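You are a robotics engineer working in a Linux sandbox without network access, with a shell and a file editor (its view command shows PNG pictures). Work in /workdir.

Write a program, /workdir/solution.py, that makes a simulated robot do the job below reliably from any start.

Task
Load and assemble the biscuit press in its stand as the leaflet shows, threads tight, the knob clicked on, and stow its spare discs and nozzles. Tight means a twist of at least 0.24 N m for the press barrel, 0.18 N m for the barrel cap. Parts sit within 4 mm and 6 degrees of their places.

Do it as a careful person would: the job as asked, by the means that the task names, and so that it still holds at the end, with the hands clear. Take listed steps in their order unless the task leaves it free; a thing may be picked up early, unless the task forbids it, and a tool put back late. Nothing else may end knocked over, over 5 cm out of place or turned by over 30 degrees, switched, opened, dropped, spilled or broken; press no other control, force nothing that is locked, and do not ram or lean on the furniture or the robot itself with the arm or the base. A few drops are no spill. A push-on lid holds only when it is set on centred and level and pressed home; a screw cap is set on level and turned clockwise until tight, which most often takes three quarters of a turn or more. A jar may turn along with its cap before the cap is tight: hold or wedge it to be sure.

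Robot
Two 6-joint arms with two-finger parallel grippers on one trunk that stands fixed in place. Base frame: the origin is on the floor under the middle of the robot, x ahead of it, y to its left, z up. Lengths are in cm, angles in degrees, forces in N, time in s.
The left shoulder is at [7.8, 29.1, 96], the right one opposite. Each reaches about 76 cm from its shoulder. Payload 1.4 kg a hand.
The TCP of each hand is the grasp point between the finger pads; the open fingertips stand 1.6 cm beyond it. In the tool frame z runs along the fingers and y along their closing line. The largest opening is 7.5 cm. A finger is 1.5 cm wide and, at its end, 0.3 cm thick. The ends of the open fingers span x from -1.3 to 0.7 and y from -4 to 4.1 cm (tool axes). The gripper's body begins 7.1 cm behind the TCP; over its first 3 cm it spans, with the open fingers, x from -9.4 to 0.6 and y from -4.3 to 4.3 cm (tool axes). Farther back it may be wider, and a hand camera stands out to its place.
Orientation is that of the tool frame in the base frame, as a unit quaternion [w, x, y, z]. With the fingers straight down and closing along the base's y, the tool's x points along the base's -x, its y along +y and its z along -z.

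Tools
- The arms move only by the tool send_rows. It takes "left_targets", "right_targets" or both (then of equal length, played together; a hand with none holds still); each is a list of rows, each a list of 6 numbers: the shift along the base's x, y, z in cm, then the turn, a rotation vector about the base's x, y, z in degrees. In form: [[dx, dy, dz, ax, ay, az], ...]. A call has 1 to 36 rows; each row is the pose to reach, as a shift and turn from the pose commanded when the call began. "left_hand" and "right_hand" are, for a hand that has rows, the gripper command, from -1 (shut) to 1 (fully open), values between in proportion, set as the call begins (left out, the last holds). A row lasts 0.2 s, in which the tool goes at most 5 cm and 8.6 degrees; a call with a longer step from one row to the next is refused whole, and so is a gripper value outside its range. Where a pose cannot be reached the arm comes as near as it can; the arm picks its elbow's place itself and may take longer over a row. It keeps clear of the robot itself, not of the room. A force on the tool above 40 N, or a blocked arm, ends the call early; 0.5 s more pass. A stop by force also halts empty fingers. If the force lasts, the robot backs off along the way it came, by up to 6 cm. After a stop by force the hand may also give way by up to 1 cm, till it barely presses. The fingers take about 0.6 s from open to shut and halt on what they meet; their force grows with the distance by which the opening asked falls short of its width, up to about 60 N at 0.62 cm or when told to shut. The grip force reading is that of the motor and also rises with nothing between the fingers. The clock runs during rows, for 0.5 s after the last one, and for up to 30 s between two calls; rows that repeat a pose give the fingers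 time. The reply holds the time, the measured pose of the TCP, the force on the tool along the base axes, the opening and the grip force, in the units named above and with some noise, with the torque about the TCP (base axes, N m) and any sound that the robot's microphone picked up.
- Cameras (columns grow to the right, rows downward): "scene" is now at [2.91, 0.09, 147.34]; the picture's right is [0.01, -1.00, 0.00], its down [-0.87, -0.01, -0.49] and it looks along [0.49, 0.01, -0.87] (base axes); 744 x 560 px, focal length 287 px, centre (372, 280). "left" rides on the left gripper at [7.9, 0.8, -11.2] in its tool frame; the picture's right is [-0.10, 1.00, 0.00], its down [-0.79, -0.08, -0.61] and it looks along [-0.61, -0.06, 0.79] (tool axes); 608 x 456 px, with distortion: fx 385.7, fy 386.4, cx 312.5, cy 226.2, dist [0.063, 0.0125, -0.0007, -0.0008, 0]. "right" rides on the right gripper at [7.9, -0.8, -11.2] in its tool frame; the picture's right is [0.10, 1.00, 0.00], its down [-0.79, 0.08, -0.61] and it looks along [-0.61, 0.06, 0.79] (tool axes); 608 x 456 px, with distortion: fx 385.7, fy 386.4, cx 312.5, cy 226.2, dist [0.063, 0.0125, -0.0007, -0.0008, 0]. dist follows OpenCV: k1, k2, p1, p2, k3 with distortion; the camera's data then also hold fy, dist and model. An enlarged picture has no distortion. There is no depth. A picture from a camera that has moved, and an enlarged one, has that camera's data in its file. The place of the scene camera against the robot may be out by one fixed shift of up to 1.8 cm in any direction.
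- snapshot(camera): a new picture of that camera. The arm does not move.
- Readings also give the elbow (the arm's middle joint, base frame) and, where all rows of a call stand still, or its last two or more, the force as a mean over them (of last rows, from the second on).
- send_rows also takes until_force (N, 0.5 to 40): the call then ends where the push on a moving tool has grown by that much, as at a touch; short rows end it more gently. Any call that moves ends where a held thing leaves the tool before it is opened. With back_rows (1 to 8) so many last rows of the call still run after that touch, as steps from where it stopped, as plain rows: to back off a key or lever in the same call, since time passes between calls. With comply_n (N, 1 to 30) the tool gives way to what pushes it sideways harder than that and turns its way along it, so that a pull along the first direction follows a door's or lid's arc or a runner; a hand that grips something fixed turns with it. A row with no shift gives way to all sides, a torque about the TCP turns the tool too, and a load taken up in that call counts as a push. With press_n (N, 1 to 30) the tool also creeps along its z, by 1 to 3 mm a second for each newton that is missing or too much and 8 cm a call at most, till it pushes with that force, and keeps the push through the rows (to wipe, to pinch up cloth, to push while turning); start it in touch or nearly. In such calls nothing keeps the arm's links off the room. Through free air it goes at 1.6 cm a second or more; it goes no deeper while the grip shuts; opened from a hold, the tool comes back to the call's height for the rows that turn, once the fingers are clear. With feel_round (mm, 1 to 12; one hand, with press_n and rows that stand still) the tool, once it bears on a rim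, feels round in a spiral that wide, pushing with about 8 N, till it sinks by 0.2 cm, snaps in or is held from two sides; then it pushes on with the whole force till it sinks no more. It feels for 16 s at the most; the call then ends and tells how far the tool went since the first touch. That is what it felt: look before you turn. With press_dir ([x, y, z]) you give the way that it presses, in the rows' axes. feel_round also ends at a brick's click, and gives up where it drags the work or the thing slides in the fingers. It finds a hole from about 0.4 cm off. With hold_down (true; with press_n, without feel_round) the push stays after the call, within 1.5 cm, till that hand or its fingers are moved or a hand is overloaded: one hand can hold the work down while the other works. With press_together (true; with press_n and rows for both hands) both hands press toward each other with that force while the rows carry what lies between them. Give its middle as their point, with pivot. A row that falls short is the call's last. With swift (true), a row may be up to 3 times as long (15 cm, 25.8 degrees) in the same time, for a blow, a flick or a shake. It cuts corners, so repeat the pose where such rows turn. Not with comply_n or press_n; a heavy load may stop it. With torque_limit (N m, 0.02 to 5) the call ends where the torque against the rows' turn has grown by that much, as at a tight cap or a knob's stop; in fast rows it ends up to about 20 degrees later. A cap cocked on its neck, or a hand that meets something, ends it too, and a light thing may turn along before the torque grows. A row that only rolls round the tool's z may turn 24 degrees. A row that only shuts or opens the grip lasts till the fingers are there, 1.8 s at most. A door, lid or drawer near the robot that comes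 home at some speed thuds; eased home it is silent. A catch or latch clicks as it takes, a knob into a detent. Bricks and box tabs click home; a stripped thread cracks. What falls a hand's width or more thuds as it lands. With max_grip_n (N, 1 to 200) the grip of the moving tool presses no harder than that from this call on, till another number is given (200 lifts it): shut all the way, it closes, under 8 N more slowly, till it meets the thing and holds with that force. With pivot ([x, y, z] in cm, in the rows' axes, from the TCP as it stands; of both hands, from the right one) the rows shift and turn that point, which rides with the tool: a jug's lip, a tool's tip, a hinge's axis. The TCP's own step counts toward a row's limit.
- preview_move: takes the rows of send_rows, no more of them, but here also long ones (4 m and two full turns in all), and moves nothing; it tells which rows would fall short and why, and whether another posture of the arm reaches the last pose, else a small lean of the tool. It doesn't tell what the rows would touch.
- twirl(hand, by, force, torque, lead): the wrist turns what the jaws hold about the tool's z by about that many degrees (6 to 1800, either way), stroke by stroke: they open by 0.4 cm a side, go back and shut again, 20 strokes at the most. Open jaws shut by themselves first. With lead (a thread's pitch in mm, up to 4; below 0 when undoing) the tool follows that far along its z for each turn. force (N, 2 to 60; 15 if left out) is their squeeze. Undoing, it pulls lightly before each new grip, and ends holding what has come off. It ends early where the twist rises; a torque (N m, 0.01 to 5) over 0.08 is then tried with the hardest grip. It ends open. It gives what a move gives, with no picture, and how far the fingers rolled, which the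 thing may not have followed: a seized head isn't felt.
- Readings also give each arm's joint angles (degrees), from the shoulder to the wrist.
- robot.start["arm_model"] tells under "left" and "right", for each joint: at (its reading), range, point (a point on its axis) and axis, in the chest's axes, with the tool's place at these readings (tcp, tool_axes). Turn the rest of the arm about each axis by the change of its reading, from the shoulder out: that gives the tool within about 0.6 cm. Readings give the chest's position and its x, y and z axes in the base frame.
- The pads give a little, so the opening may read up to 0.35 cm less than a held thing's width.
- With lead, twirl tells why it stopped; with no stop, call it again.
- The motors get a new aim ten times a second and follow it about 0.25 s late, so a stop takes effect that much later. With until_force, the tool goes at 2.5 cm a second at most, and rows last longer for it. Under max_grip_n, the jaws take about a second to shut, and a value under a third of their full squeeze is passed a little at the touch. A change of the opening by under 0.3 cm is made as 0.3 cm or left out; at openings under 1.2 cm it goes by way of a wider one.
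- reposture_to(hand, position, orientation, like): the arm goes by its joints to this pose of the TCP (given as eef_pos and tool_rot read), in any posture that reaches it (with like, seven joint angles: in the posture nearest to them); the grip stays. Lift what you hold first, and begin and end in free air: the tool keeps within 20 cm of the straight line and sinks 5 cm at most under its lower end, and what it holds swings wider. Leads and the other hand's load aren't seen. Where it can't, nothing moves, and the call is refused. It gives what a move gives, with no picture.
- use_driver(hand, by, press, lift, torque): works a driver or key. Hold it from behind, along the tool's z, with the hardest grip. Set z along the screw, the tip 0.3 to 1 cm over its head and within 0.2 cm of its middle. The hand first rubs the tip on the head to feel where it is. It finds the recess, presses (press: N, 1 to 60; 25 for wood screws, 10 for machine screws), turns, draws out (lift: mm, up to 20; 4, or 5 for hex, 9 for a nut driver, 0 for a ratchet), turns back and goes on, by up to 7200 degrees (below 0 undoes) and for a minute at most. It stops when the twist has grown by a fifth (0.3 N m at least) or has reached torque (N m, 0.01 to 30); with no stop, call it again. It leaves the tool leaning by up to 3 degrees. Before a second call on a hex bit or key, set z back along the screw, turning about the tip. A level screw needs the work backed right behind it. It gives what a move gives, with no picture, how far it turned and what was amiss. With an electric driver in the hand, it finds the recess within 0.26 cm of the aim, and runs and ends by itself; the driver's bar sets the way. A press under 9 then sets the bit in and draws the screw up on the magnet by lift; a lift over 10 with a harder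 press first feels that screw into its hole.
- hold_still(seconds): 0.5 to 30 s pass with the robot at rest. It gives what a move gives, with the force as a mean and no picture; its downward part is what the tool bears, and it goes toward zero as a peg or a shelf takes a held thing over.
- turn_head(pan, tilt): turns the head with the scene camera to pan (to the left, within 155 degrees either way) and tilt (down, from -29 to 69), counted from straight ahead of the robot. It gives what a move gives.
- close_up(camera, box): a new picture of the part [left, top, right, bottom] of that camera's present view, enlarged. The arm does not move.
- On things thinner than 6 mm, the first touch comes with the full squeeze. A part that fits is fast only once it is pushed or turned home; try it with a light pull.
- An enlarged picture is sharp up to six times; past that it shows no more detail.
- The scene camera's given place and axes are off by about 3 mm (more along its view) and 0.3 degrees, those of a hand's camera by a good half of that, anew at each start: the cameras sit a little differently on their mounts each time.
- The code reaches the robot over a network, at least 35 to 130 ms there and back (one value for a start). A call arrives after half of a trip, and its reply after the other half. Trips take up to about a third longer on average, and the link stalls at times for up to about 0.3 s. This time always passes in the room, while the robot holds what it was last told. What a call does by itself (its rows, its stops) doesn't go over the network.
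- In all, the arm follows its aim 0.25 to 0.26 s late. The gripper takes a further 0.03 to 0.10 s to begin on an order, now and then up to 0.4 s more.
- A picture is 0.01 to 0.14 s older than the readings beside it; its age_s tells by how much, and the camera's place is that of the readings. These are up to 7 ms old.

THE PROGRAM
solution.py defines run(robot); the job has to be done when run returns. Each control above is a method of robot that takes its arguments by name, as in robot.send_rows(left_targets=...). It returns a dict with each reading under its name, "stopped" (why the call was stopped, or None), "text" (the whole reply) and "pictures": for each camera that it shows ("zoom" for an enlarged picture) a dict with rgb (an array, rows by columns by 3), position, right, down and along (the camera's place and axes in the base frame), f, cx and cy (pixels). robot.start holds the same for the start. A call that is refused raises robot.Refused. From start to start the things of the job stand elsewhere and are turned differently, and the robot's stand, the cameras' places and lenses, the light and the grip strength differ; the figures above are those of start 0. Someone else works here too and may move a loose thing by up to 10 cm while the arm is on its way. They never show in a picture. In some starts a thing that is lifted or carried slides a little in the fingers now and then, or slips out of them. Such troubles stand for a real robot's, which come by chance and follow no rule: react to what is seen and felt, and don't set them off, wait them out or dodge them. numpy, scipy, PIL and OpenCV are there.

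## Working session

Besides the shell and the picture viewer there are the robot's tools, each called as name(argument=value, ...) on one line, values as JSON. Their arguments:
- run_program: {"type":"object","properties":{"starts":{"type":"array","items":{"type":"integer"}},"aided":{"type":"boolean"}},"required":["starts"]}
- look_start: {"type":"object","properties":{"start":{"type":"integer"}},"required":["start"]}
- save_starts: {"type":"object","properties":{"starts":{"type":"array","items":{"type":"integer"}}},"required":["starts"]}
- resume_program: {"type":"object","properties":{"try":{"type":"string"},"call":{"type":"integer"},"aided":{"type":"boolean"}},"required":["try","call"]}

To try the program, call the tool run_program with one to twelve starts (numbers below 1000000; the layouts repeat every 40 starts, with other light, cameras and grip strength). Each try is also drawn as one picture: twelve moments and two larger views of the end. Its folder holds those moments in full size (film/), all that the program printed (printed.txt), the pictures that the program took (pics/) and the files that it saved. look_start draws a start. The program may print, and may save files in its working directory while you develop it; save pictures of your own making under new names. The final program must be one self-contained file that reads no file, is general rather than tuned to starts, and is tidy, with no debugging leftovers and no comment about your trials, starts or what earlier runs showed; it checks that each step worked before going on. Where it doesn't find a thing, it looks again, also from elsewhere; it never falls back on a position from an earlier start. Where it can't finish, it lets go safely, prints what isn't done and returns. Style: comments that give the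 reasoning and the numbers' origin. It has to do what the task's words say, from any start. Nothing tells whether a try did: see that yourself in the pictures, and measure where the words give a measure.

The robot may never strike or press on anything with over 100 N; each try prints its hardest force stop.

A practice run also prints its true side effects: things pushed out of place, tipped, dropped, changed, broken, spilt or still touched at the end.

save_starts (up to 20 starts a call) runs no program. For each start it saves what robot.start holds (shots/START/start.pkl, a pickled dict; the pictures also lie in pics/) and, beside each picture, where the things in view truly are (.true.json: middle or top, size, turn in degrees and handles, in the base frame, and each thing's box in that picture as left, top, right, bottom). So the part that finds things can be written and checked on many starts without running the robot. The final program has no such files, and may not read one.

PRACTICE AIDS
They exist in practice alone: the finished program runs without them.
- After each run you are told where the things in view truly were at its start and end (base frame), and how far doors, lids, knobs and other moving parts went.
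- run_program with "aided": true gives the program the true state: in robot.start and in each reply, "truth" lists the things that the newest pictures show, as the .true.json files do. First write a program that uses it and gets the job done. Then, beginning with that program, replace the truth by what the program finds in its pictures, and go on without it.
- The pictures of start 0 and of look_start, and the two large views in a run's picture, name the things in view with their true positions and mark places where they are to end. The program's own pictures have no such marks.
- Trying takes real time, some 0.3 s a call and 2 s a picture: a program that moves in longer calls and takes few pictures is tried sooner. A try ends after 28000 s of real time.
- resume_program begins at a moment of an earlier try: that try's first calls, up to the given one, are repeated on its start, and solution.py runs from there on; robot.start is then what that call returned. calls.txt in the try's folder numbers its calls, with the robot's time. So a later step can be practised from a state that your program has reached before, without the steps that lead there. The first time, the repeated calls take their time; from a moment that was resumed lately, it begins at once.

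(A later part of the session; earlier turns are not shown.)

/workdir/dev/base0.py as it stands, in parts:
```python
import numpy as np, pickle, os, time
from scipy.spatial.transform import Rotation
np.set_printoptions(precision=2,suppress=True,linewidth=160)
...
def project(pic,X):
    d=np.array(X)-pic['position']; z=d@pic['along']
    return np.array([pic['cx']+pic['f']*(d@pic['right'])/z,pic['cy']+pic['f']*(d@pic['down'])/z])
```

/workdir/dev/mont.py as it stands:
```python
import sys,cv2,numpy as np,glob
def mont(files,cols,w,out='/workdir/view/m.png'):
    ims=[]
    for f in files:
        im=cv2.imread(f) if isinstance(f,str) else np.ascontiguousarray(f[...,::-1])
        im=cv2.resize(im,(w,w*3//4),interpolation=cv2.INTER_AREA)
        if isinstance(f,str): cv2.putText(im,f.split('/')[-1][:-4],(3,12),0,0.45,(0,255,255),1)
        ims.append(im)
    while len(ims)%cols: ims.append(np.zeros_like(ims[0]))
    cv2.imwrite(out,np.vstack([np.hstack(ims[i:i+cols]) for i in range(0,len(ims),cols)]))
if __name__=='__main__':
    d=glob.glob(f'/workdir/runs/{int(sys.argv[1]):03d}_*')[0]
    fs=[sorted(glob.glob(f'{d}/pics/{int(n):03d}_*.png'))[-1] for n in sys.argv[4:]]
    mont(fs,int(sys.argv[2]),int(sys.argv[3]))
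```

View /workdir/view/m.png

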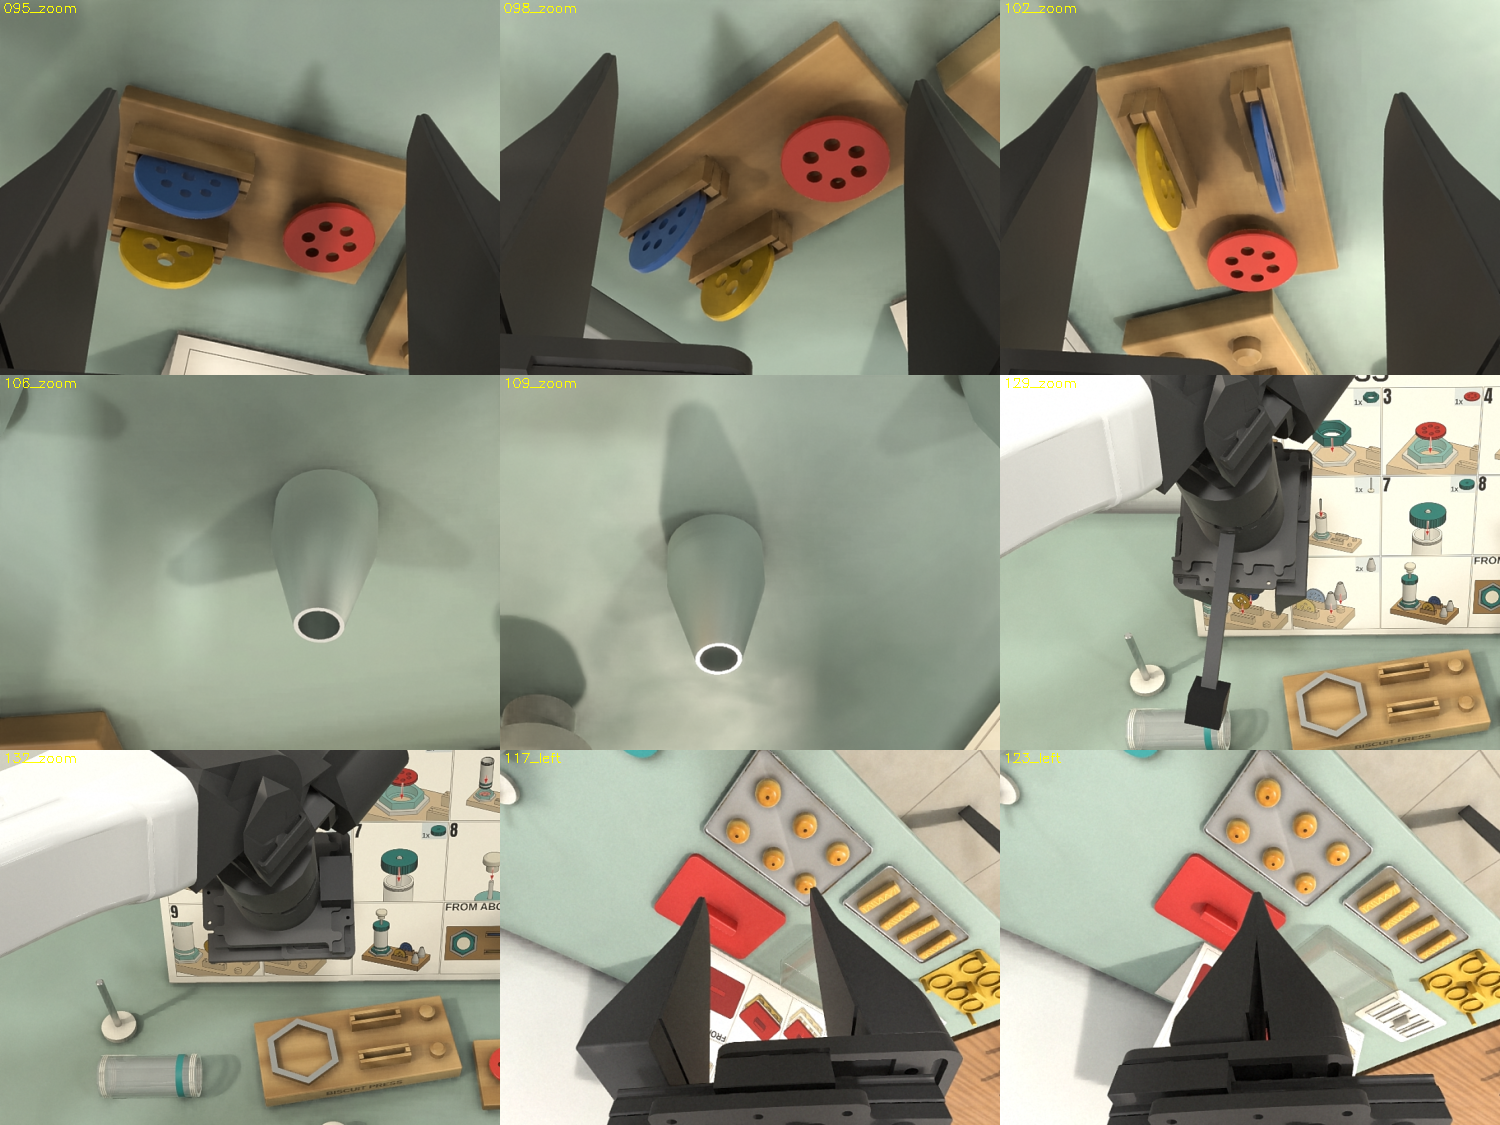

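```bash
cd /workdir; mkdir -p src; cat > src/a_geometry.py <<'EOF'
import cv2
import numpy as np
from scipy.optimize import least_squares
from scipy.spatial.transform import Rotation

# ---------------------------------------------------------------------------
# Geometry. Lengths are in cm and angles in degrees; a pose is a 4 x 4 matrix.
# ---------------------------------------------------------------------------

X, Y, Z = np.eye(3)
norm = np.linalg.norm


def unit(v):
    return v / (norm(v, axis=-1, keepdims=True) + 1e-12)


def rot(vector):
    return Rotation.from_rotvec(np.radians(vector)).as_matrix()


def rotvec(R):
    return np.degrees(Rotation.from_matrix(R[:3, :3]).as_rotvec())


def pose(p=(0, 0, 0), R=None):
    T = np.eye(4)
    T[:3, 3] = p
    if R is not None:
        T[:3, :3] = R
    return T


def upright(p, yaw=0.0):
    return pose(p, rot(Z * yaw))


def inv(T):
    return pose(-T[:3, :3].T @ T[:3, 3], T[:3, :3].T)


def apply(T, points):
    return np.asarray(points, float) @ T[:3, :3].T + T[:3, 3]


def nudged(T, step):
    """T shifted by step[:3] and turned about its own origin by the rotation vector step[3:]."""
    return pose(T[:3, 3] + step[:3], rot(step[3:]) @ T[:3, :3])


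def step_between(A, B):
    """The step that nudges pose A into pose B."""
    return np.r_[B[:3, 3] - A[:3, 3], rotvec(B[:3, :3] @ A[:3, :3].T)]


def lifted(T, height):
    return nudged(T, np.r_[Z * height, 0, 0, 0])


def heading(v):
    return np.degrees(np.arctan2(v[1], v[0]))


def angle(a, b):
    return np.degrees(np.arccos(np.clip(unit(a) @ unit(b), -1, 1)))


def swing(a, b):
    """The least rotation that takes direction a to direction b."""
    return rot(unit(np.cross(a, b)) * angle(a, b))


def wrap(degrees, period=360.0):
    return (degrees + period / 2) % period - period / 2

EOF
cat > src/b_shapes.py <<'EOF'

# ---------------------------------------------------------------------------
# Shapes. A part is a list of solids; a solid is a convex body, perhaps with a
# convex bore through it, and knows the edges that a camera can see of it.
# ---------------------------------------------------------------------------


class Solid:
    def __init__(self, material, planes, corners, bore=None):
        self.material, self.planes, self.corners, self.bore = material, planes, corners, bore
        self.lines, self.circles, self.flanks = [], [], []

    def hit(self, origin, rays):
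        """Distance along each ray to this solid (inf for a miss) and the face's normal there."""
        enter, leave, face, _ = ray_span(self.planes, origin, rays)
        normal = self.planes[face, :3]
        if self.bore is not None:
            bore_in, bore_out, _, wall = ray_span(self.bore, origin, rays)
            inside = (bore_in < enter) & (enter < bore_out)
            enter = np.where(inside, bore_out, enter)
            normal = np.where(inside[:, None], -self.bore[wall, :3], normal)
        return np.where((enter < leave) & (enter > 0), enter, np.inf), normal


def ray_span(planes, origin, rays):
    """Where rays enter and leave the convex body {x: n.x <= d}, and through which planes."""
    slope = rays @ planes[:, :3].T + 1e-12
    reach = (planes[:, 3] - planes[:, :3] @ origin) / slope
    enter, leave = np.where(slope < 0, reach, -1e9), np.where(slope > 0, reach, 1e9)
    return enter.max(1), leave.min(1), enter.argmax(1), leave.argmin(1)


def block(material, centre, size):
    centre, half = np.array(centre, float), np.array(size) / 2
    signs = np.array([(i, j, k) for i in (-1, 1) for j in (-1, 1) for k in (-1, 1)])
    planes = np.array([[*(s * a), s * a @ centre + a @ half] for a in np.eye(3) for s in (-1, 1)])
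    solid = Solid(material, planes, centre + signs * half)
    solid.lines = [(solid.corners[i], solid.corners[j]) for i in range(8) for j in range(i)
                   if np.abs(signs[i] - signs[j]).sum() == 2]
    return solid


def ring_points(radius, z, count, at=(0, 0), phase=0.0):
    a = np.radians(phase + np.arange(count) * 360 / count)
    return np.c_[at[0] + radius * np.cos(a), at[1] + radius * np.sin(a), np.full(count, float(z))]


def turned(material, z0, z1, r0, r1=None, bore=0.0, at=(0, 0), sides=0, bore_sides=0, edges="bft"):
    """A cylinder or cone about z or, with sides, a prism with r0 from its axis to a flat.
    edges names those worth fitting: b(ottom), f(lank), t(op)."""
    r1 = r0 if r1 is None else r1

    def walls(count, low, high):
        n = ring_points(1, (low - high) / (z1 - z0), count)
        return np.c_[n, low + n[:, :2] @ at + n[:, 2] * z0] / norm(n[0])

    def corners(count, radius, z):
        return ring_points(radius / np.cos(np.pi / count), z, count, at, 180 / count)

    count = sides or 24
    planes = np.vstack([walls(count, r0, r1), [[0, 0, 1, z1], [0, 0, -1, -z0]]])
    solid = Solid(material, planes, np.vstack([corners(count, r0, z0), corners(count, r1, z1)]),
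                  walls(bore_sides or 24, bore, bore) if bore else None)
    for key, z, outer in (("b", z0, r0), ("t", z1, r1)):
        for radius, flats in ((outer, sides), (bore, bore_sides)):
            if key in edges and flats and radius:
                points = corners(flats, radius, z)
                solid.lines += list(zip(points, np.roll(points, 1, 0)))
            elif key in edges and radius:
                solid.circles.append((np.array([*at, z]), radius))
    if "f" in edges and sides:
        solid.lines += list(zip(corners(sides, r0, z0), corners(sides, r1, z1)))
    elif "f" in edges:
        solid.flanks.append((np.array([*at, z0]), r0, z1 - z0, r1))
    return solid


def hull(material, points):
    points = np.array(points, float)
    equations = np.unique(ConvexHull(points).equations.round(6), axis=0)
    return Solid(material, equations * [1, 1, 1, -1], points)


def edge_samples(solids, eye, spacing):
    """Points and tangents along all edges and outlines, as seen from eye (in the part's frame)."""
    points, tangents = [], []
    for solid in solids:
        lines = list(solid.lines)
        for foot, r0, height, r1 in solid.flanks:
            to_eye = eye - foot
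            cosine = (r0 + (r1 - r0) * to_eye[2] / height) / norm(to_eye[:2])
            for side in (-1, 1) if abs(cosine) < 1 else ():
                out = rot(Z * (heading(to_eye) + side * np.degrees(np.arccos(cosine)))) @ X
                lines.append((foot + r0 * out, foot + r1 * out + height * Z))
        for a, b in lines:
            count = int(norm(b - a) / spacing + 0.5)
            points.append(a + np.outer((np.arange(count) + 0.5) / max(count, 1), b - a))
            tangents.append(np.tile(unit(b - a), (count, 1)))
        for centre, radius in solid.circles:
            out = ring_points(1, 0, max(16, int(2 * np.pi * radius / spacing)))
            points.append(centre + radius * out)
            tangents.append(np.cross(Z, out))
    return np.vstack(points), np.vstack(tangents)

EOF
sed -i 's/^from scipy.spatial.transform/from scipy.spatial import ConvexHull\nfrom scipy.spatial.transform/' src/a_geometry.py
python3 - <<'EOF'
import pickle,numpy as np,cv2
L=pickle.load(open('/workdir/runs/006_start9/log.pkl','rb'))
ims=[]
for i in (93,94,102,103):
    p=list(L[i][2]['pictures'].values())[0]; im=p['rgb'].astype(float); im=(255*(im/255)**0.5).astype(np.uint8).copy()
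    for x in range(0,608,50): cv2.line(im,(x,0),(x,456),(255,255,0) if x%100==0 else (120,120,0),1); cv2.putText(im,str(x),(x+1,10),0,0.35,(0,0,255))
    for y in range(0,456,50): cv2.line(im,(0,y),(608,y),(255,255,0) if y%100==0 else (120,120,0),1); cv2.putText(im,str(y),(1,y+10),0,0.35,(0,0,255))
    ims.append(im)
cv2.imwrite('/workdir/view/m.png',np.vstack([np.hstack(ims[:2]),np.hstack(ims[2:])])[...,::-1])
EOF
```

```text
(no output)
```

View /workdir/view/m.png

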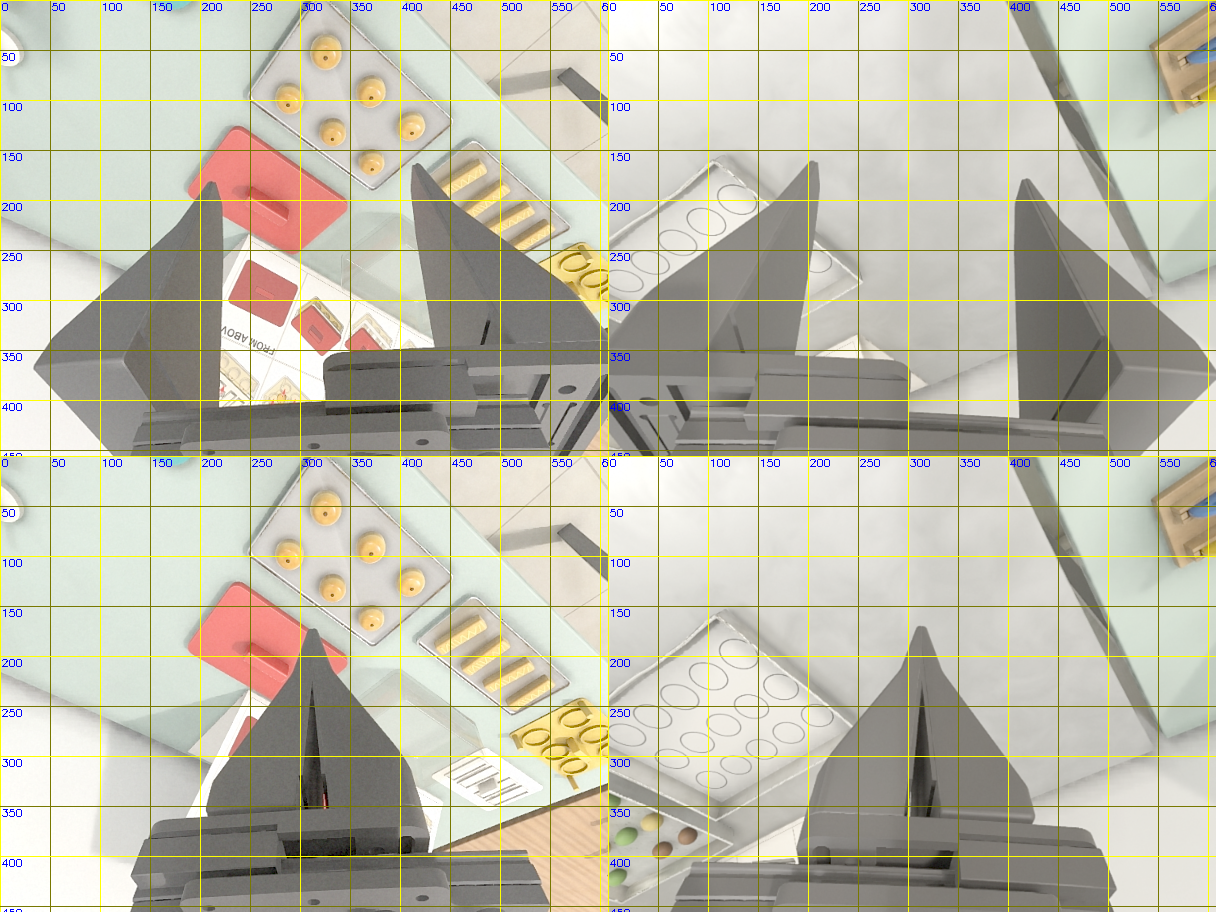

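```bash
cd /workdir; cat > src/c_vision.py <<'EOF'

# ---------------------------------------------------------------------------
# Vision. A part's model is projected into a picture and moved until its edges
# lie on edges of the picture that have the right colours on both sides.
# ---------------------------------------------------------------------------

# Hue as (log R/G, log B/G) less that of the table top, which takes out the
# light's and the camera's cast; then the spread along that hue and across it.
HUES = {
    "table": ((0.0, 0.0), 0.06, 0.06),
    "wood": ((0.48, -0.38), 0.19, 0.09),
    "grey": ((0.16, 0.08), 0.08, 0.07),
    "white": ((0.20, 0.04), 0.09, 0.07),
    "glass": ((0.12, 0.08), 0.07, 0.06),
    "steel": ((0.06, 0.02), 0.16, 0.12),
    "teal": ((-0.75, 0.08), 0.33, 0.13),
    "red": ((1.25, 0.05), 0.36, 0.17),
    "yellow": ((0.33, -0.85), 0.27, 0.12),
    "blue": ((-0.30, 0.62), 0.27, 0.17),
}
TABLE_HUE = np.array([-0.15, -0.07])    # the table top under neutral light


class Picture:
    def __init__(self, shot, table_hue=TABLE_HUE):
        self.pose = pose(shot["position"], Rotation.from_matrix(
            np.array([shot["right"], shot["down"], shot["along"]]).T).as_matrix())
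        self.focal = np.array([shot["f"], shot.get("fy", shot["f"])])
        self.centre = np.array([shot["cx"], shot["cy"]]) - 0.5     # pixel indices count from its middle
        self.dist = np.array(shot.get("dist", np.zeros(5)), float)
        self.rgb = cv2.GaussianBlur(np.asarray(shot["rgb"], np.float32), (0, 0), 0.8)
        self.size = np.array(self.rgb.shape[1::-1])
        logs = np.log(self.rgb + 6)
        hue = logs[..., [0, 2]] - logs[..., [1]]
        self.table_hue, self.table_light = self.balance(hue, logs[..., 1], table_hue)
        self.hue, self.light = hue - self.table_hue, logs[..., 1] - self.table_light
        self.maps = {}

    @staticmethod
    def balance(hue, light, guess):
        """The commonest pale green near the guess is the table top."""
        bright = light[::4, ::4] > np.percentile(light[::4, ::4], 90) - 0.8
        hue, light = hue[::4, ::4][bright], light[::4, ::4][bright]
        for width in (0.09, 0.07, 0.05, 0.05, 0.04, 0.04):
            weight = np.exp(-0.5 * ((hue - guess) ** 2).sum(1) / width ** 2) + 1e-9
            guess = weight @ hue / weight.sum()
        return guess.astype(np.float32), float(weight @ light / weight.sum())

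    def likeness(self, material):
        """How well each pixel's colour suits a material, from 0 to 1."""
        if material not in self.maps:
            if material == "black":
                like = np.clip((-0.3 - self.light) / 0.3, 0, 1) * (norm(self.hue - (0.17, 0.07), axis=2) < 0.25)
            else:
                mean, along, across = HUES[material]
                a = unit(np.array(mean) + 1e-6)
                off = (self.hue - np.float32(mean)) @ np.float32([a / along, [a[1] / across, -a[0] / across]]).T
                like = np.exp(-0.125 * (off ** 2).sum(2) ** 2 / 2)
                if material in ("grey", "white", "glass"):
                    like *= np.clip((self.light + 0.9) / 0.3, 0, 1)
            self.maps[material] = like.astype(np.float32)
        return self.maps[material]

    def project(self, points):
        """Pixels of points given in the camera's frame."""
        x, y = (points[..., :2] / np.maximum(points[..., 2:], 0.5)).T
        k1, k2, p1, p2, k3 = self.dist
        r2 = np.minimum(x * x + y * y, 2)
        scale = 1 + r2 * (k1 + r2 * (k2 + r2 * k3))
        return np.array([x * scale + 2 * p1 * x * y + p2 * (r2 + 2 * x * x),
                         y * scale + 2 * p2 * x * y + p1 * (r2 + 2 * y * y)]).T * self.focal + self.centre

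    def pixel(self, point):
        return self.project(apply(inv(self.pose), point))

    def rays(self, pixels):
        """Unit rays through pixels, in the camera's frame."""
        flat = (np.array(pixels, float).reshape(-1, 1, 2) - self.centre) / self.focal
        flat = cv2.undistortPoints(flat, np.eye(3), self.dist)[:, 0]
        return unit(np.c_[flat, np.ones(len(flat))])

    def at_height(self, pixel, z):
        ray = self.pose[:3, :3] @ self.rays(pixel)[0]
        return self.pose[:3, 3] + ray * (z - self.pose[2, 3]) / ray[2]


def sample(image, pixels):
    pixels = np.ascontiguousarray(pixels, np.float32)
    return cv2.remap(image, pixels, None, cv2.INTER_LINEAR, borderMode=cv2.BORDER_REPLICATE)


def spread(shift, turn):
    """A pose's covariance from standard deviations of its shift (cm) and turn (degrees)."""
    return np.diag(np.r_[np.ones(3) * shift, np.ones(3) * turn] ** 2)


class Body:
    """A shape at a pose. Without a covariance it only hides other things; a
    held one rides with the camera, so the camera's error does not move it."""

    def __init__(self, solids, T, covariance=None, held=False):
        self.solids, self.pose, self.covariance, self.held = solids, T, covariance, held
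        self.score, self.seen = 0.0, 0


def cast(bodies, placed, rays):
    """For rays from the camera: the distance, body, material and normal of the nearest hit."""
    depth, owner = np.full(len(rays), np.inf), np.full(len(rays), -1)
    material, normal = np.full(len(rays), "", "U8"), np.zeros((len(rays), 3))
    for index, (body, T) in enumerate(zip(bodies, placed)):
        eye, local = inv(T)[:3, 3], rays @ T[:3, :3]
        for solid in body.solids:
            middle = solid.corners.mean(0)
            radius = norm(solid.corners - middle, axis=1).max()
            near = np.flatnonzero(((middle - eye) ** 2).sum() - (local @ (middle - eye)) ** 2 < radius ** 2)
            if len(near):
                distance, facing = solid.hit(eye, local[near])
                wins = distance < depth[near]
                near = near[wins]
                depth[near], owner[near], material[near] = distance[wins], index, solid.material
                normal[near] = facing[wins] @ T[:3, :3].T
    return depth, owner, material, normal


class Outline:
    """The visible edge points of one body, with the material on either side of each."""

    def __init__(self, picture, bodies, placed, index):
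        T = placed[index]
        pixel_size = norm(T[:3, 3]) / picture.focal[0]
        points, tangents = edge_samples(bodies[index].solids, inv(T)[:3, 3], max(4 * pixel_size, 0.15))
        points, tangents = apply(T, points), tangents @ T[:3, :3].T
        pixels = picture.project(points)
        keep = (points[:, 2] > 3) & (pixels > 5).all(1) & (pixels < picture.size - 6).all(1)
        points, tangents, pixels = points[keep], tangents[keep], pixels[keep]
        across = unit(np.cross(points, tangents))
        normals = unit(picture.project(points + 0.01 * across) - pixels)
        along = unit(picture.project(points + 0.01 * tangents) - pixels)
        normals = unit(normals - along * (normals * along).sum(1, keepdims=True))

        reach, offset = norm(points, axis=1), 1.6 / picture.focal[0]
        rays = unit(np.vstack([unit(points) - offset * across, unit(points) + offset * across]))
        depth, owner, material, facing = (a.reshape(2, len(points), *a.shape[1:]) for a in cast(bodies, placed, rays))
        slack = 0.12 + 5 * pixel_size
        own = (owner == index) & (np.abs(depth - reach) < slack)
        hidden = (depth < reach - slack) & ((owner != index) | ~own.any(0))
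        crease = ((facing[0] * facing[1]).sum(1) < 0.8) | ~own.all(0) | (material[0] != material[1])
        keep = own.any(0) & ~hidden.any(0) & crease & (depth.min(0) > reach - 4 * slack)
        self.points, self.pixels, self.normals = points[keep], pixels[keep], normals[keep]
        self.material = material[:, keep]
        # A mere change of shading is a weaker clue than a change of colour.
        self.weight = np.where(self.material[0] == self.material[1], 0.4, 1.0)

    def colour_match(self, picture, pixels):
        """How well the colours beside the given places (points x trials x 2) suit each edge point."""
        match = np.ones(pixels.shape[:2], np.float32)
        for first, second in set(zip(*self.material)):
            rows = (self.material[0] == first) & (self.material[1] == second)
            for side, this, other in ((-1, first, second), (1, second, first)):
                beside = pixels[rows] + 2.2 * side * self.normals[rows, None]
                if this:
                    match[rows] *= 0.15 + 0.85 * sample(picture.likeness(this), beside)
                elif other not in ("steel", "glass"):
                    match[rows] *= 1 - 0.7 * sample(picture.likeness(other), beside)
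        return match

    def contrast(self, picture, pixels):
        """Strength (0 to 1) of the picture's edge across the outline at the given places."""
        n = self.normals[:, None]
        t = n[..., ::-1] * (1, -1)
        step = sum(sample(picture.rgb, pixels + 0.7 * n + k * t) - sample(picture.rgb, pixels - 0.7 * n + k * t)
                   for k in (-1.5, 0, 1.5))
        return norm(step, axis=2) / (0.1 * sample(picture.rgb, pixels).mean(2) + 5)

    def candidates(self, picture, window):
        """Up to three edges of the picture along each point's normal: their offsets and merits."""
        offsets = np.arange(-window, window + 0.1, 0.5)
        pixels = self.pixels[:, None] + offsets[:, None] * self.normals[:, None]
        strength = self.contrast(picture, pixels)
        before, here, after = strength[:, :-2], strength[:, 1:-1], strength[:, 2:]
        merit = ((here > before) & (here >= after)) * here ** 2 / (1 + here ** 2) * self.colour_match(picture, pixels[:, 1:-1])
        exact = offsets[1:-1] + 0.25 * (before - after) / np.minimum(before - 2 * here + after, -1e-6)
        best = np.argsort(-merit, axis=1)[:, :3]
        return np.take_along_axis(exact, best, 1), np.take_along_axis(merit, best, 1)

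    def best_shift(self, picture, radius):
        """The shift of the whole outline (pixels) at which it suits the picture best, and how well."""
        shift = np.zeros(2)
        for span, pitch in ((radius, max(2.0, radius / 24)), (3, 1.0)):
            grid = np.arange(-span, span + 0.1, pitch)
            shifts = shift + np.stack(np.meshgrid(grid, grid), -1).reshape(-1, 2)
            pixels = self.pixels[:, None] + shifts
            strength = self.contrast(picture, pixels) ** 2
            merit = self.weight @ (strength / (1 + strength) * self.colour_match(picture, pixels))
            shift = shifts[np.argmax(merit)]
        return shift, merit.max() / self.weight.sum()

    def thinned(self, count):
        keep = np.linspace(0, len(self.points) - 1, min(count, len(self.points))).astype(int)
        self.points, self.pixels, self.normals = self.points[keep], self.pixels[keep], self.normals[keep]
        self.material, self.weight = self.material[:, keep], self.weight[keep]
        return self


def fit(picture, bodies, camera_covariance, search=0.0):
    """Most likely poses of the camera and of the bodies that have a covariance. Updates them in
    place and returns the camera's new covariance. search (cm) first slides the first body's
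    outline that far about the picture."""
    free = [i for i, b in enumerate(bodies) if b.covariance is not None]
    prior = np.linalg.inv(block_diag(camera_covariance, *[bodies[i].covariance for i in free]) + 1e-9 * np.eye(6 + 6 * len(free)))
    state, information = np.zeros(len(prior)), prior

    def poses():
        camera = nudged(picture.pose, state[:6])
        world = [nudged(b.pose, state[6 + 6 * free.index(i):][:6]) if i in free else b.pose for i, b in enumerate(bodies)]
        return camera, world, [inv(picture.pose if b.held else camera) @ T for b, T in zip(bodies, world)]

    def jacobian(outline, index, directions):
        """Pixels that each point moves along its direction for a unit change of the state."""
        camera, _, placed = poses()
        R = (picture.pose if bodies[index].held else camera)[:3, :3]
        P = outline.points
        pull = picture.focal[0] / P[:, 2:] * np.c_[directions, -(directions * P[:, :2]).sum(1) / P[:, 2]]
        J = np.zeros((len(P), len(state)))
        at = 6 + 6 * free.index(index)
        J[:, at:at + 6] = np.c_[pull @ R.T, np.radians(np.cross(P - placed[index][:3, 3], pull) @ R.T)]
        if not bodies[index].held:
            J[:, :6] = -np.c_[pull @ R.T, np.radians(np.cross(P, pull) @ R.T)]
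        return J

    if search:
        for _ in range(2):
            outline = Outline(picture, bodies, poses()[2], free[0]).thinned(160)
            if len(outline.points) < 8:
                break
            shift, _ = outline.best_shift(picture, search * picture.focal[0] / outline.points[:, 2].mean())
            J = np.array([jacobian(outline, free[0], np.tile(d, (len(outline.points), 1))).mean(0) for d in np.eye(2)])
            state += np.linalg.solve(prior + J.T @ J, J.T @ shift - prior @ state)
            search = min(search, 0.6)

    for window, widths in ((9, (4, 3, 2, 1.5)), (5, (2, 1.5, 1, 1)), (3, (1, 0.7, 0.7, 0.6))):
        placed = poses()[2]
        outlines = [(i, o) for i in free for o in [Outline(picture, bodies, placed, i)] if len(o.points)]
        for i in free:
            bodies[i].score, bodies[i].seen = 0.0, 0
        if not outlines:
            break
        J = np.vstack([jacobian(o, i, o.normals) for i, o in outlines])
        offsets, merits = (np.vstack(a) for a in zip(*[o.candidates(picture, window) for _, o in outlines]))
        weight = np.concatenate([o.weight for _, o in outlines])
        change = np.zeros(len(state))
        for width in widths:
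            vote = merits * np.exp(-0.5 * ((offsets - (J @ change)[:, None]) / width) ** 2)
            share = vote / (vote.sum(1, keepdims=True) + 0.15)
            trust = share.sum(1) * weight / max(width, 1.0) ** 2
            target = (share * offsets).sum(1) / (share.sum(1) + 1e-9)
            information = prior + J.T @ (J * trust[:, None])
            change = np.linalg.solve(information, J.T @ (trust * target) - prior @ state)
        state += change
        support = (merits * (np.abs(offsets - (J @ change)[:, None]) < 1.2)).max(1) * weight
        for i, o in outlines:
            count = len(o.points)
            bodies[i].score, bodies[i].seen = support[:count].sum() / o.weight.sum(), count
            support = support[count:]

    camera, world, _ = poses()
    covariance = np.linalg.inv(information)
    carry = camera @ inv(picture.pose)
    for i, body in enumerate(bodies):
        body.pose = carry @ world[i] if body.held else world[i]
    for k, i in enumerate(free):
        bodies[i].covariance = covariance[6 + 6 * k:, 6 + 6 * k:][:6, :6]
    picture.pose = camera
    return covariance[:6, :6]

EOF
sed -i 's/^from scipy.optimize import least_squares/from scipy.linalg import block_diag\nfrom scipy.optimize import least_squares/' src/a_geometry.py
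cat > dev/models0.py <<'EOF'
def finger_solids(opening):
    solids=[block("black",(-4.3,0,-9),(10.4,18,5.8))]
    for s in (-1,1):
        for (z0,b0,t0),(z1,b1,t1) in (((1.75,-0.6,0.25),(-1.1,-2.4,0.65)),((-1.1,-2.4,0.65),(-6.2,-6.5,2.4))):
            solids.append(hull("black",[(x,s*(opening/2+y),z) for z,b,t in ((z0,b0,t0),(z1,b1,t1)) for x,y in ((0.72,0),(0.72,t),(b,0),(b,t*.6))]))
    return solids
STAND0=dict(L=21,W=9.5,H=2,sx=-5.8,so=3.55,si=2.88,sh=0.8,kx=2.5,ky=2.4,kl=5.45,kw=1.5,kh=1.8,il=4.45,iw=0.55,px=8.3,py=2.4,pr=0.9,ph=0.8,pr2=0.55,ph2=1.2)
def stand(d):
    g=type('o',(),d)
    S=[block("wood",(0,0,g.H/2),(g.L,g.W,g.H)),turned("grey",g.H+g.sh-0.02,g.H+g.sh,g.so,bore=g.si,at=(g.sx,0),sides=6,bore_sides=6,edges="t"),
       turned("wood",g.H,g.H+g.sh-0.02,g.so,bore=g.si,at=(g.sx,0),sides=6,bore_sides=6,edges="b")]
    for s in (-1,1):
        t=(g.kw-g.iw)/2; e=(g.kl-g.il)/2
        for k in (-1,1):
            S.append(block("wood",(g.kx,s*g.ky+k*(g.iw+t)/2,g.H+g.kh/2),(g.kl,t,g.kh)))
            S.append(block("wood",(g.kx+k*(g.il+e)/2,s*g.ky,g.H+g.kh/2),(e,g.iw,g.kh)))
        S.append(turned("wood",g.H,g.H+g.ph,g.pr,at=(g.px,s*g.py)))
        S.append(turned("wood",g.H+g.ph,g.H+g.ph2,g.pr,g.pr2,at=(g.px,s*g.py),edges="ft"))
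    return S
EOF
cat > dev/lib.py <<'EOF'
import glob,pickle,sys,time,json
for _f in sorted(glob.glob('/workdir/src/[a-c]_*.py')): exec(compile(open(_f).read(),_f,'exec'))
exec(open('/workdir/dev/models0.py').read())
sys.path.insert(0,'/workdir/dev')
from mont import mont
np.set_printoptions(precision=2,suppress=True,linewidth=200)
def tool_pose(r,h):
    q=r[h+'_tool_rot']; return pose(r[h+'_eef_pos'],Rotation.from_quat([*q[1:],q[0]]).as_matrix())
def overlay(pic,bodies,scale=2,crop=True,raw=None,pad=25):
    im=cv2.resize(np.clip(pic.rgb if raw is None else raw,0,255).astype(np.uint8),None,fx=scale,fy=scale,interpolation=cv2.INTER_CUBIC)
    placed=[inv(pic.pose)@b.pose for b in bodies]; allp=[]
    for i,b in enumerate(bodies):
        if b.covariance is None: continue
        o=Outline(pic,bodies,placed,i)
        if not len(o.points): continue
        off,mer=o.candidates(pic,3); ok=(mer*(abs(off)<1.2)).max(1)
        for p,k in zip(o.pixels,ok):
            cv2.circle(im,tuple(np.round(((p+.5)*scale-.5)*8).astype(int)),8,(0,255,0) if k>0.5 else (255,255,0) if k>0.15 else (255,0,0),-1,cv2.LINE_AA,3)
        allp.append(o.pixels)
    if crop and allp:
        P=np.vstack(allp);c=(P.min(0)+P.max(0))/2;w=max(np.ptp(P[:,0])/2+pad,(np.ptp(P[:,1])/2+pad)*4/3)
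        im=cv2.getRectSubPix(im,(int(2*w*scale),int(1.5*w*scale)),tuple(c*scale))
    return im
def load_log(n): return pickle.load(open(glob.glob(f'/workdir/runs/{n:03d}_*')[0]+'/log.pkl','rb'))
EOF
cat > dev/an2.py <<'EOF'
exec(open('/workdir/dev/lib.py').read())
L=load_log(6); S=stand(STAND0); T0=upright([44.6,-1.9,73],-80); ims=[];out=[]
for i,(n,k,r) in enumerate(L[:74]):
    if n in('snapshot','close_up') and i>3:
        (h,shot),=r['pictures'].items(); pic=Picture(shot); P0=pic.pose.copy()
        B=[Body(S,T0,spread(1e-3,1e-3))]
        if h in('left','right'):
            rr=[x[2] for x in L[:i+1] if 'left_eef_pos' in x[2]][-1]; Tt=tool_pose(rr,h)
            B.append(Body(finger_solids(rr[h+'_opening']),Tt,held=True))
        t=time.time()
        fit(pic,B,spread(1,3),search=3); C=fit(pic,B,spread(1,3))
        print(i,h,f'{time.time()-t:.1f}s',f'{B[0].score:.2f}',B[0].seen,step_between(P0,pic.pose),np.sqrt(np.diag(C)),pic.table_hue, step_between(Tt,B[1].pose)[:3] if len(B)>1 else '')
        ims.append(overlay(pic,B)); out.append((i,h,pic.pose,P0,B[0].score))
pickle.dump(out,open('dev/an2.pkl','wb'))
mont(ims[:6]+ims[18:21],3,520)
EOF
python3 dev/an2.py
```

```text
4 scene 0.1s 0.22 350 [-0.28 -0.   -0.11  0.31  0.73 -0.18] [0.75 0.89 0.57 0.56 0.6  0.4 ] [ 0.01 -0.07] 
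5 zoom 0.3s 0.64 1442 [-0.95  0.28 -0.61  0.16  0.11 -0.28] [0.09 0.15 0.08 0.09 0.08 0.05] [-0.09 -0.13] 
8 left 0.1s 0.66 548 [ 0.12  0.64 -0.53  2.39  0.84 -0.81] [0.1  0.11 0.1  0.19 0.21 0.13] [-0.08 -0.09] [ 0.02  1.06 -0.39]
10 left 0.1s 0.72 437 [0.51 0.27 0.75 2.55 2.33 0.05] [0.13 0.16 0.14 0.34 0.29 0.15] [-0.08 -0.1 ] [0.04 0.79 0.32]
12 left 0.1s 0.71 610 [0.78 0.06 0.2  3.05 1.94 0.34] [0.1  0.14 0.09 0.2  0.22 0.14] [-0.08 -0.09] [ 0.39  0.72 -0.08]
14 left 0.1s 0.69 569 [ 0.88 -0.27  1.31  3.38  2.73  0.89] [0.1  0.12 0.14 0.19 0.25 0.13] [-0.08 -0.09] [0.36 0.53 0.81]
16 left 0.1s 0.71 595 [ 0.21  0.96  0.37  1.83  1.68 -0.95] [0.09 0.13 0.12 0.19 0.19 0.17] [-0.08 -0.09] [-0.05  1.19  0.26]
18 left 0.2s 0.69 576 [ 0.4   0.31 -0.27  2.48  0.84 -0.39] [0.08 0.13 0.08 0.18 0.19 0.15] [-0.08 -0.09] [ 0.24  0.78 -0.29]
20 left 0.2s 0.74 452 [0.27 0.16 0.36 2.19 1.9  0.1 ] [0.13 0.11 0.13 0.29 0.28 0.1 ] [-0.08 -0.1 ] [-0.09  0.6   0.02]
22 left 0.1s 0.70 496 [0.85 0.23 0.99 2.23 1.96 0.35] [0.14 0.22 0.16 0.35 0.3  0.18] [-0.08 -0.09] [0.45 0.74 0.67]
24 left 0.1s 0.81 409 [ 0.47 -0.3   0.84  3.11  1.85  0.1 ] [0.17 0.16 0.12 0.35 0.34 0.12] [-0.08 -0.1 ] [0.07 0.39 0.46]
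26 left 0.2s 0.79 398 [ 0.59  0.24  0.66  2.85  1.97 -0.12] [0.11 0.13 0.1  0.3  0.27 0.15] [-0.08 -0.1 ] [0.15 0.84 0.26]
28 left 0.1s 0.68 582 [ 0.52  0.5  -0.69  2.97  1.17 -0.08] [0.1  0.15 0.09 0.19 0.21 0.17] [-0.08 -0.09] [ 0.28  1.1  -0.7 ]
31 left 0.2s 0.76 668 [ 0.25 -0.1   0.36  2.8   1.06  0.06] [0.14 0.07 0.07 0.17 0.29 0.07] [-0.07 -0.09] [0.03 0.5  0.06]
33 left 0.1s 0.70 539 [ 0.99 -0.49  1.28  3.51  2.63  0.85] [0.11 0.24 0.14 0.32 0.27 0.25] [-0.08 -0.09] [0.43 0.35 0.98]
35 left 0.1s 0.79 444 [ 0.19 -0.08  0.49  2.77  1.48  0.04] [0.14 0.11 0.11 0.29 0.29 0.1 ] [-0.08 -0.09] [-0.11  0.5   0.15]
37 left 0.1s 0.73 593 [ 0.47  0.9   0.33  1.78  1.44 -0.66] [0.1  0.14 0.13 0.21 0.21 0.16] [-0.08 -0.09] [0.21 1.18 0.25]
39 left 0.1s 0.71 259 [1.6  0.33 1.33 2.26 4.76 0.01] [0.26 0.39 0.18 0.67 0.51 0.35] [-0.09 -0.09] [0.55 0.83 0.8 ]
42 right 0.1s 0.67 511 [ 1.45 -0.02  1.21 -4.3   3.64  1.36] [0.15 0.28 0.18 0.39 0.28 0.26] [-0.08 -0.11] [ 0.65 -0.73  0.58]
44 right 0.1s 0.66 607 [ 1.23 -0.32  0.04 -1.57  2.94  1.74] [0.13 0.08 0.1  0.2  0.26 0.07] [-0.07 -0.11] [ 0.42 -0.63 -0.17]
46 right 0.1s 0.61 510 [ 1.48 -0.11  0.32 -2.41  3.68  1.78] [0.13 0.18 0.18 0.4  0.3  0.13] [-0.07 -0.11] [ 0.51 -0.58 -0.02]
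48 right 0.1s 0.62 501 [ 1.51  0.21  1.05 -4.16  4.16  1.37] [0.14 0.2  0.15 0.38 0.25 0.16] [-0.07 -0.11] [ 0.5  -0.59  0.44]
50 right 0.1s 0.66 597 [ 1.22 -1.32 -0.26 -2.99  2.97  2.17] [0.11 0.12 0.12 0.2  0.25 0.12] [-0.07 -0.12] [ 0.72 -1.72 -0.4 ]
52 right 0.2s 0.65 518 [ 0.84  0.71  1.51 -5.25  4.31  0.33] [0.1  0.22 0.14 0.34 0.23 0.25] [-0.07 -0.11] [-0.03 -0.28  0.67]
54 right 0.1s 0.70 705 [ 0.86 -1.17 -0.87 -3.07  2.37  1.97] [0.11 0.06 0.09 0.14 0.24 0.07] [-0.07 -0.12] [ 0.61 -1.59 -0.74]
56 right 0.1s 0.71 526 [ 1.22 -1.08 -0.6  -3.76  3.3   2.05] [0.09 0.17 0.13 0.31 0.24 0.17] [-0.07 -0.12] [ 0.67 -1.6  -0.78]
58 right 0.1s 0.70 417 [ 1.66 -1.41  0.74 -1.17  4.03  2.56] [0.15 0.21 0.13 0.34 0.33 0.2 ] [-0.07 -0.12] [ 0.8  -1.44  0.39]
60 right 0.1s 0.65 315 [ 2.58 -0.11  1.5  -3.15  6.88  1.84] [0.22 0.26 0.13 0.45 0.45 0.28] [-0.07 -0.11] [ 1.   -0.63  0.74]
62 right 0.1s 0.60 573 [ 1.05 -0.76 -0.2  -3.21  2.88  1.77] [0.11 0.14 0.1  0.2  0.24 0.15] [-0.08 -0.12] [ 0.46 -1.19 -0.55]
64 right 0.2s 0.68 734 [ 0.98 -1.22 -0.8  -3.6   3.03  2.2 ] [0.07 0.06 0.09 0.12 0.19 0.09] [-0.07 -0.12] [ 0.6  -1.62 -0.87]
67 right 0.2s 0.64 580 [ 1.32 -0.02  0.43 -2.28  3.41  1.86] [0.13 0.1  0.14 0.27 0.27 0.09] [-0.07 -0.11] [ 0.4  -0.45  0.1 ]
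69 right 0.1s 0.61 482 [ 1.22 -1.63  0.06 -2.13  3.18  2.21] [0.1  0.25 0.12 0.32 0.25 0.28] [-0.07 -0.12] [ 0.55 -1.78 -0.37]
71 right 0.1s 0.67 548 [ 1.24 -2.02  0.79 -1.83  3.57  3.08] [0.11 0.17 0.18 0.24 0.28 0.18] [-0.08 -0.12] [ 0.66 -2.03  0.46]
73 right 0.1s 0.66 585 [ 1.32 -0.85  0.49 -2.47  3.06  2.04] [0.1  0.17 0.12 0.23 0.23 0.19] [-0.07 -0.12] [ 0.67 -1.1   0.07]
```

View /workdir/view/m.png

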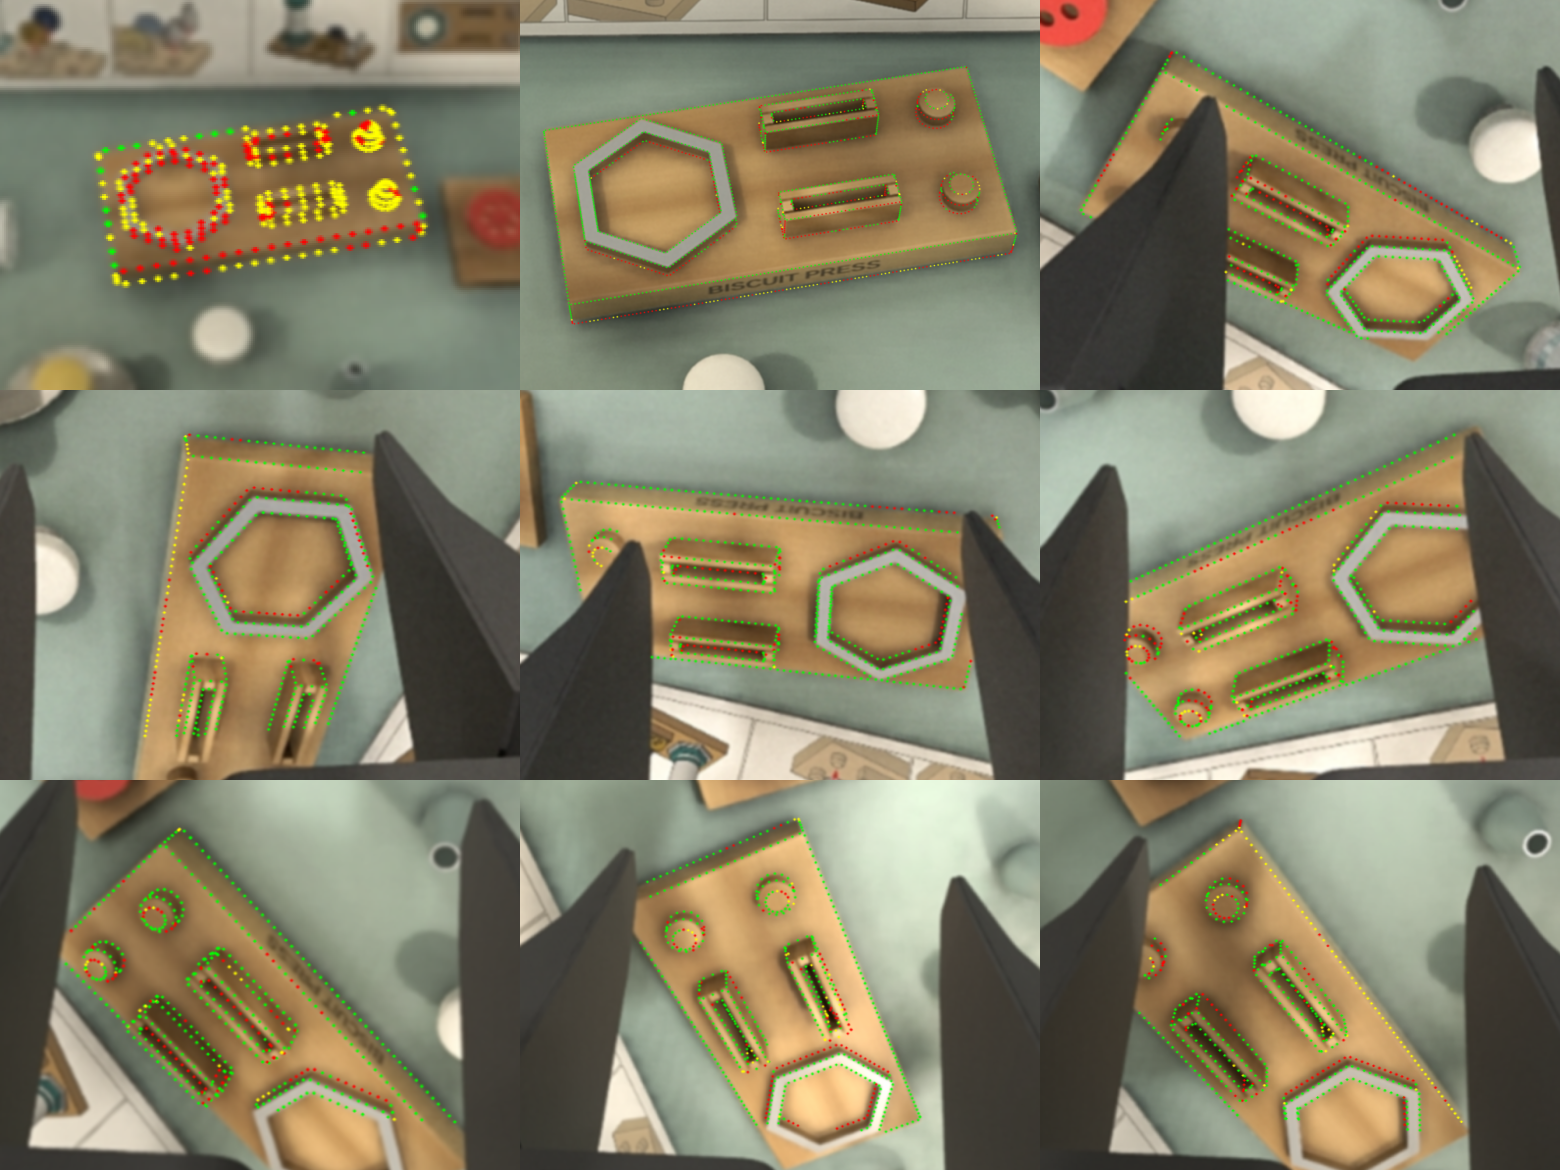

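```bash
cd /workdir; cat >> dev/lib.py <<'EOF'
from scipy.spatial import cKDTree
def calib_dims(views,model,d,names,iters=6,cam=(0.5,1.5),prior_sd=0.3):
    """views: list of (pic,bodies); bodies[0] is the part. Camera poses are free."""
    d=dict(d)
    for it in range(iters):
        S=model(d); Sp=[model({**d,n:d[n]+1e-4}) for n in names]
        H=np.eye(len(names))/prior_sd**2; g=np.zeros(len(names)); sc=[];rms=[]
        for pic,B in views:
            B[0].solids=S; B[0].covariance=spread(1e-3,1e-3) if not B[0].held else spread(*cam)
            fit(pic,B,spread(*cam)); sc.append(B[0].score)
            placed=[inv(pic.pose)@b.pose for b in B]; o=Outline(pic,B,placed,0); T=placed[0]
            if len(o.points)<10: continue
            sp=max(4*norm(T[:3,3])/pic.focal[0],0.15); eye=inv(T)[:3,3]
            P0=edge_samples(S,eye,sp)[0]; idx=cKDTree(apply(T,P0)).query(o.points)[1]
            P=o.points; pull=pic.focal[0]/P[:,2:]*np.c_[o.normals,-(o.normals*P[:,:2]).sum(1)/P[:,2]]
            Jd=np.zeros((len(P),len(names)))
            for k,s in enumerate(Sp):
                P1=edge_samples(s,eye,sp)[0]
                if len(P1)==len(P0): Jd[:,k]=(((P1-P0)[idx]/1e-4)@T[:3,:3].T*pull).sum(1)
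            Jc=np.c_[pull,np.radians(np.cross(P,pull))]
            w_=max(3.0-0.6*it,0.8); off,mer=o.candidates(pic,6); vote=mer*np.exp(-.5*(off/w_)**2); sh=vote/(vote.sum(1,keepdims=True)+.15)
            tr=sh.sum(1); tg=(sh*off).sum(1)/(tr+1e-9); rms.append(np.sqrt((tr*tg**2).sum()/tr.sum()))
            A=Jc.T@(Jc*tr[:,None])+np.linalg.inv(spread(*cam)); Bm=Jc.T@(Jd*tr[:,None])
            H+=Jd.T@(Jd*tr[:,None])-Bm.T@np.linalg.solve(A,Bm); g+=Jd.T@(tr*tg)-Bm.T@np.linalg.solve(A,Jc.T@(tr*tg))
        dx=np.linalg.solve(H,g)*(1.5 if it<iters-2 else 1)
        for n,x in zip(names,dx): d[n]+=x
    print(f'score {np.mean(sc):.2f} rms {np.mean(rms):.2f}',' '.join(f'{n}={d[n]:.3f}({s:.3f})' for n,s in zip(names,np.sqrt(np.diag(np.linalg.inv(H))))))
    return d
def hand_views(L,idx,solids,T0,search=3):
    V=[]
    for i in idx:
        (h,shot),=L[i][2]['pictures'].items(); cam=L[i][1]['camera']; pic=Picture(shot)
        B=[Body(solids,T0,spread(1e-3,1e-3))]
        if cam!='scene':
            rr=[x[2] for x in L[:i+1] if 'left_eef_pos' in x[2]][-1]
            B.append(Body(finger_solids(rr[cam+'_opening']),tool_pose(rr,cam),held=True))
        fit(pic,B,spread(1,3),search=search); V.append((pic,B))
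    return V
def png_views(run,nums,solids,T0,search=3):
    V=[]
    for n in nums:
        f=glob.glob(f'/workdir/runs/{run:03d}_*/pics/{n:03d}_*.png')[0]; shot=json.load(open(f[:-3]+'json')); shot['rgb']=cv2.imread(f)[...,::-1]
        pic=Picture(shot); B=[Body(solids,T0,spread(1e-3,1e-3))]
        if pic.pose[2,3]<135:
            s=1 if pic.pose[1,3]>-8 else -1
            C=pose([7.9,0.77*s,-11.25],Rotation.from_matrix(np.array([[-.097*s,.995,0],[-.787,-.077*s,-.612],[-.61,-.06*s,.79]]).T).as_matrix())
            B.append(Body(finger_solids(7.5),pic.pose@inv(C),held=True))
        fit(pic,B,spread(1,3),search=search); V.append((pic,B))
    return V
EOF
cat > dev/an3.py <<'EOF'
exec(open('/workdir/dev/lib.py').read())
L=load_log(6); d=dict(STAND0,sh=0.6); T0=upright([44.6,-1.9,73],-80)
idx=[i for i,(n,k,r) in enumerate(L[:74]) if n in('snapshot','close_up') and i>4]
V=hand_views(L,idx,stand(d),T0)+png_views(5,[18,21,25,28,74,77,81,84,87,6],stand(d),T0)
d=calib_dims(V,stand,d,[k for k in d if k!='L'],iters=8)
mont([overlay(*v) for v in V[-10:-4]],3,520)
EOF
python3 dev/an3.py
```

```text
score 0.74 rms 0.45 W=9.505(0.004) H=1.829(0.004) sx=-5.787(0.003) so=3.526(0.002) si=2.874(0.002) sh=0.622(0.003) kx=2.524(0.003) ky=2.411(0.001) kl=5.388(0.003) kw=1.511(0.003) kh=1.614(0.003) il=4.465(0.007) iw=0.712(0.003) px=8.329(0.004) py=2.406(0.003) pr=0.830(0.002) ph=0.807(0.007) pr2=0.554(0.003) ph2=1.170(0.007)
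```

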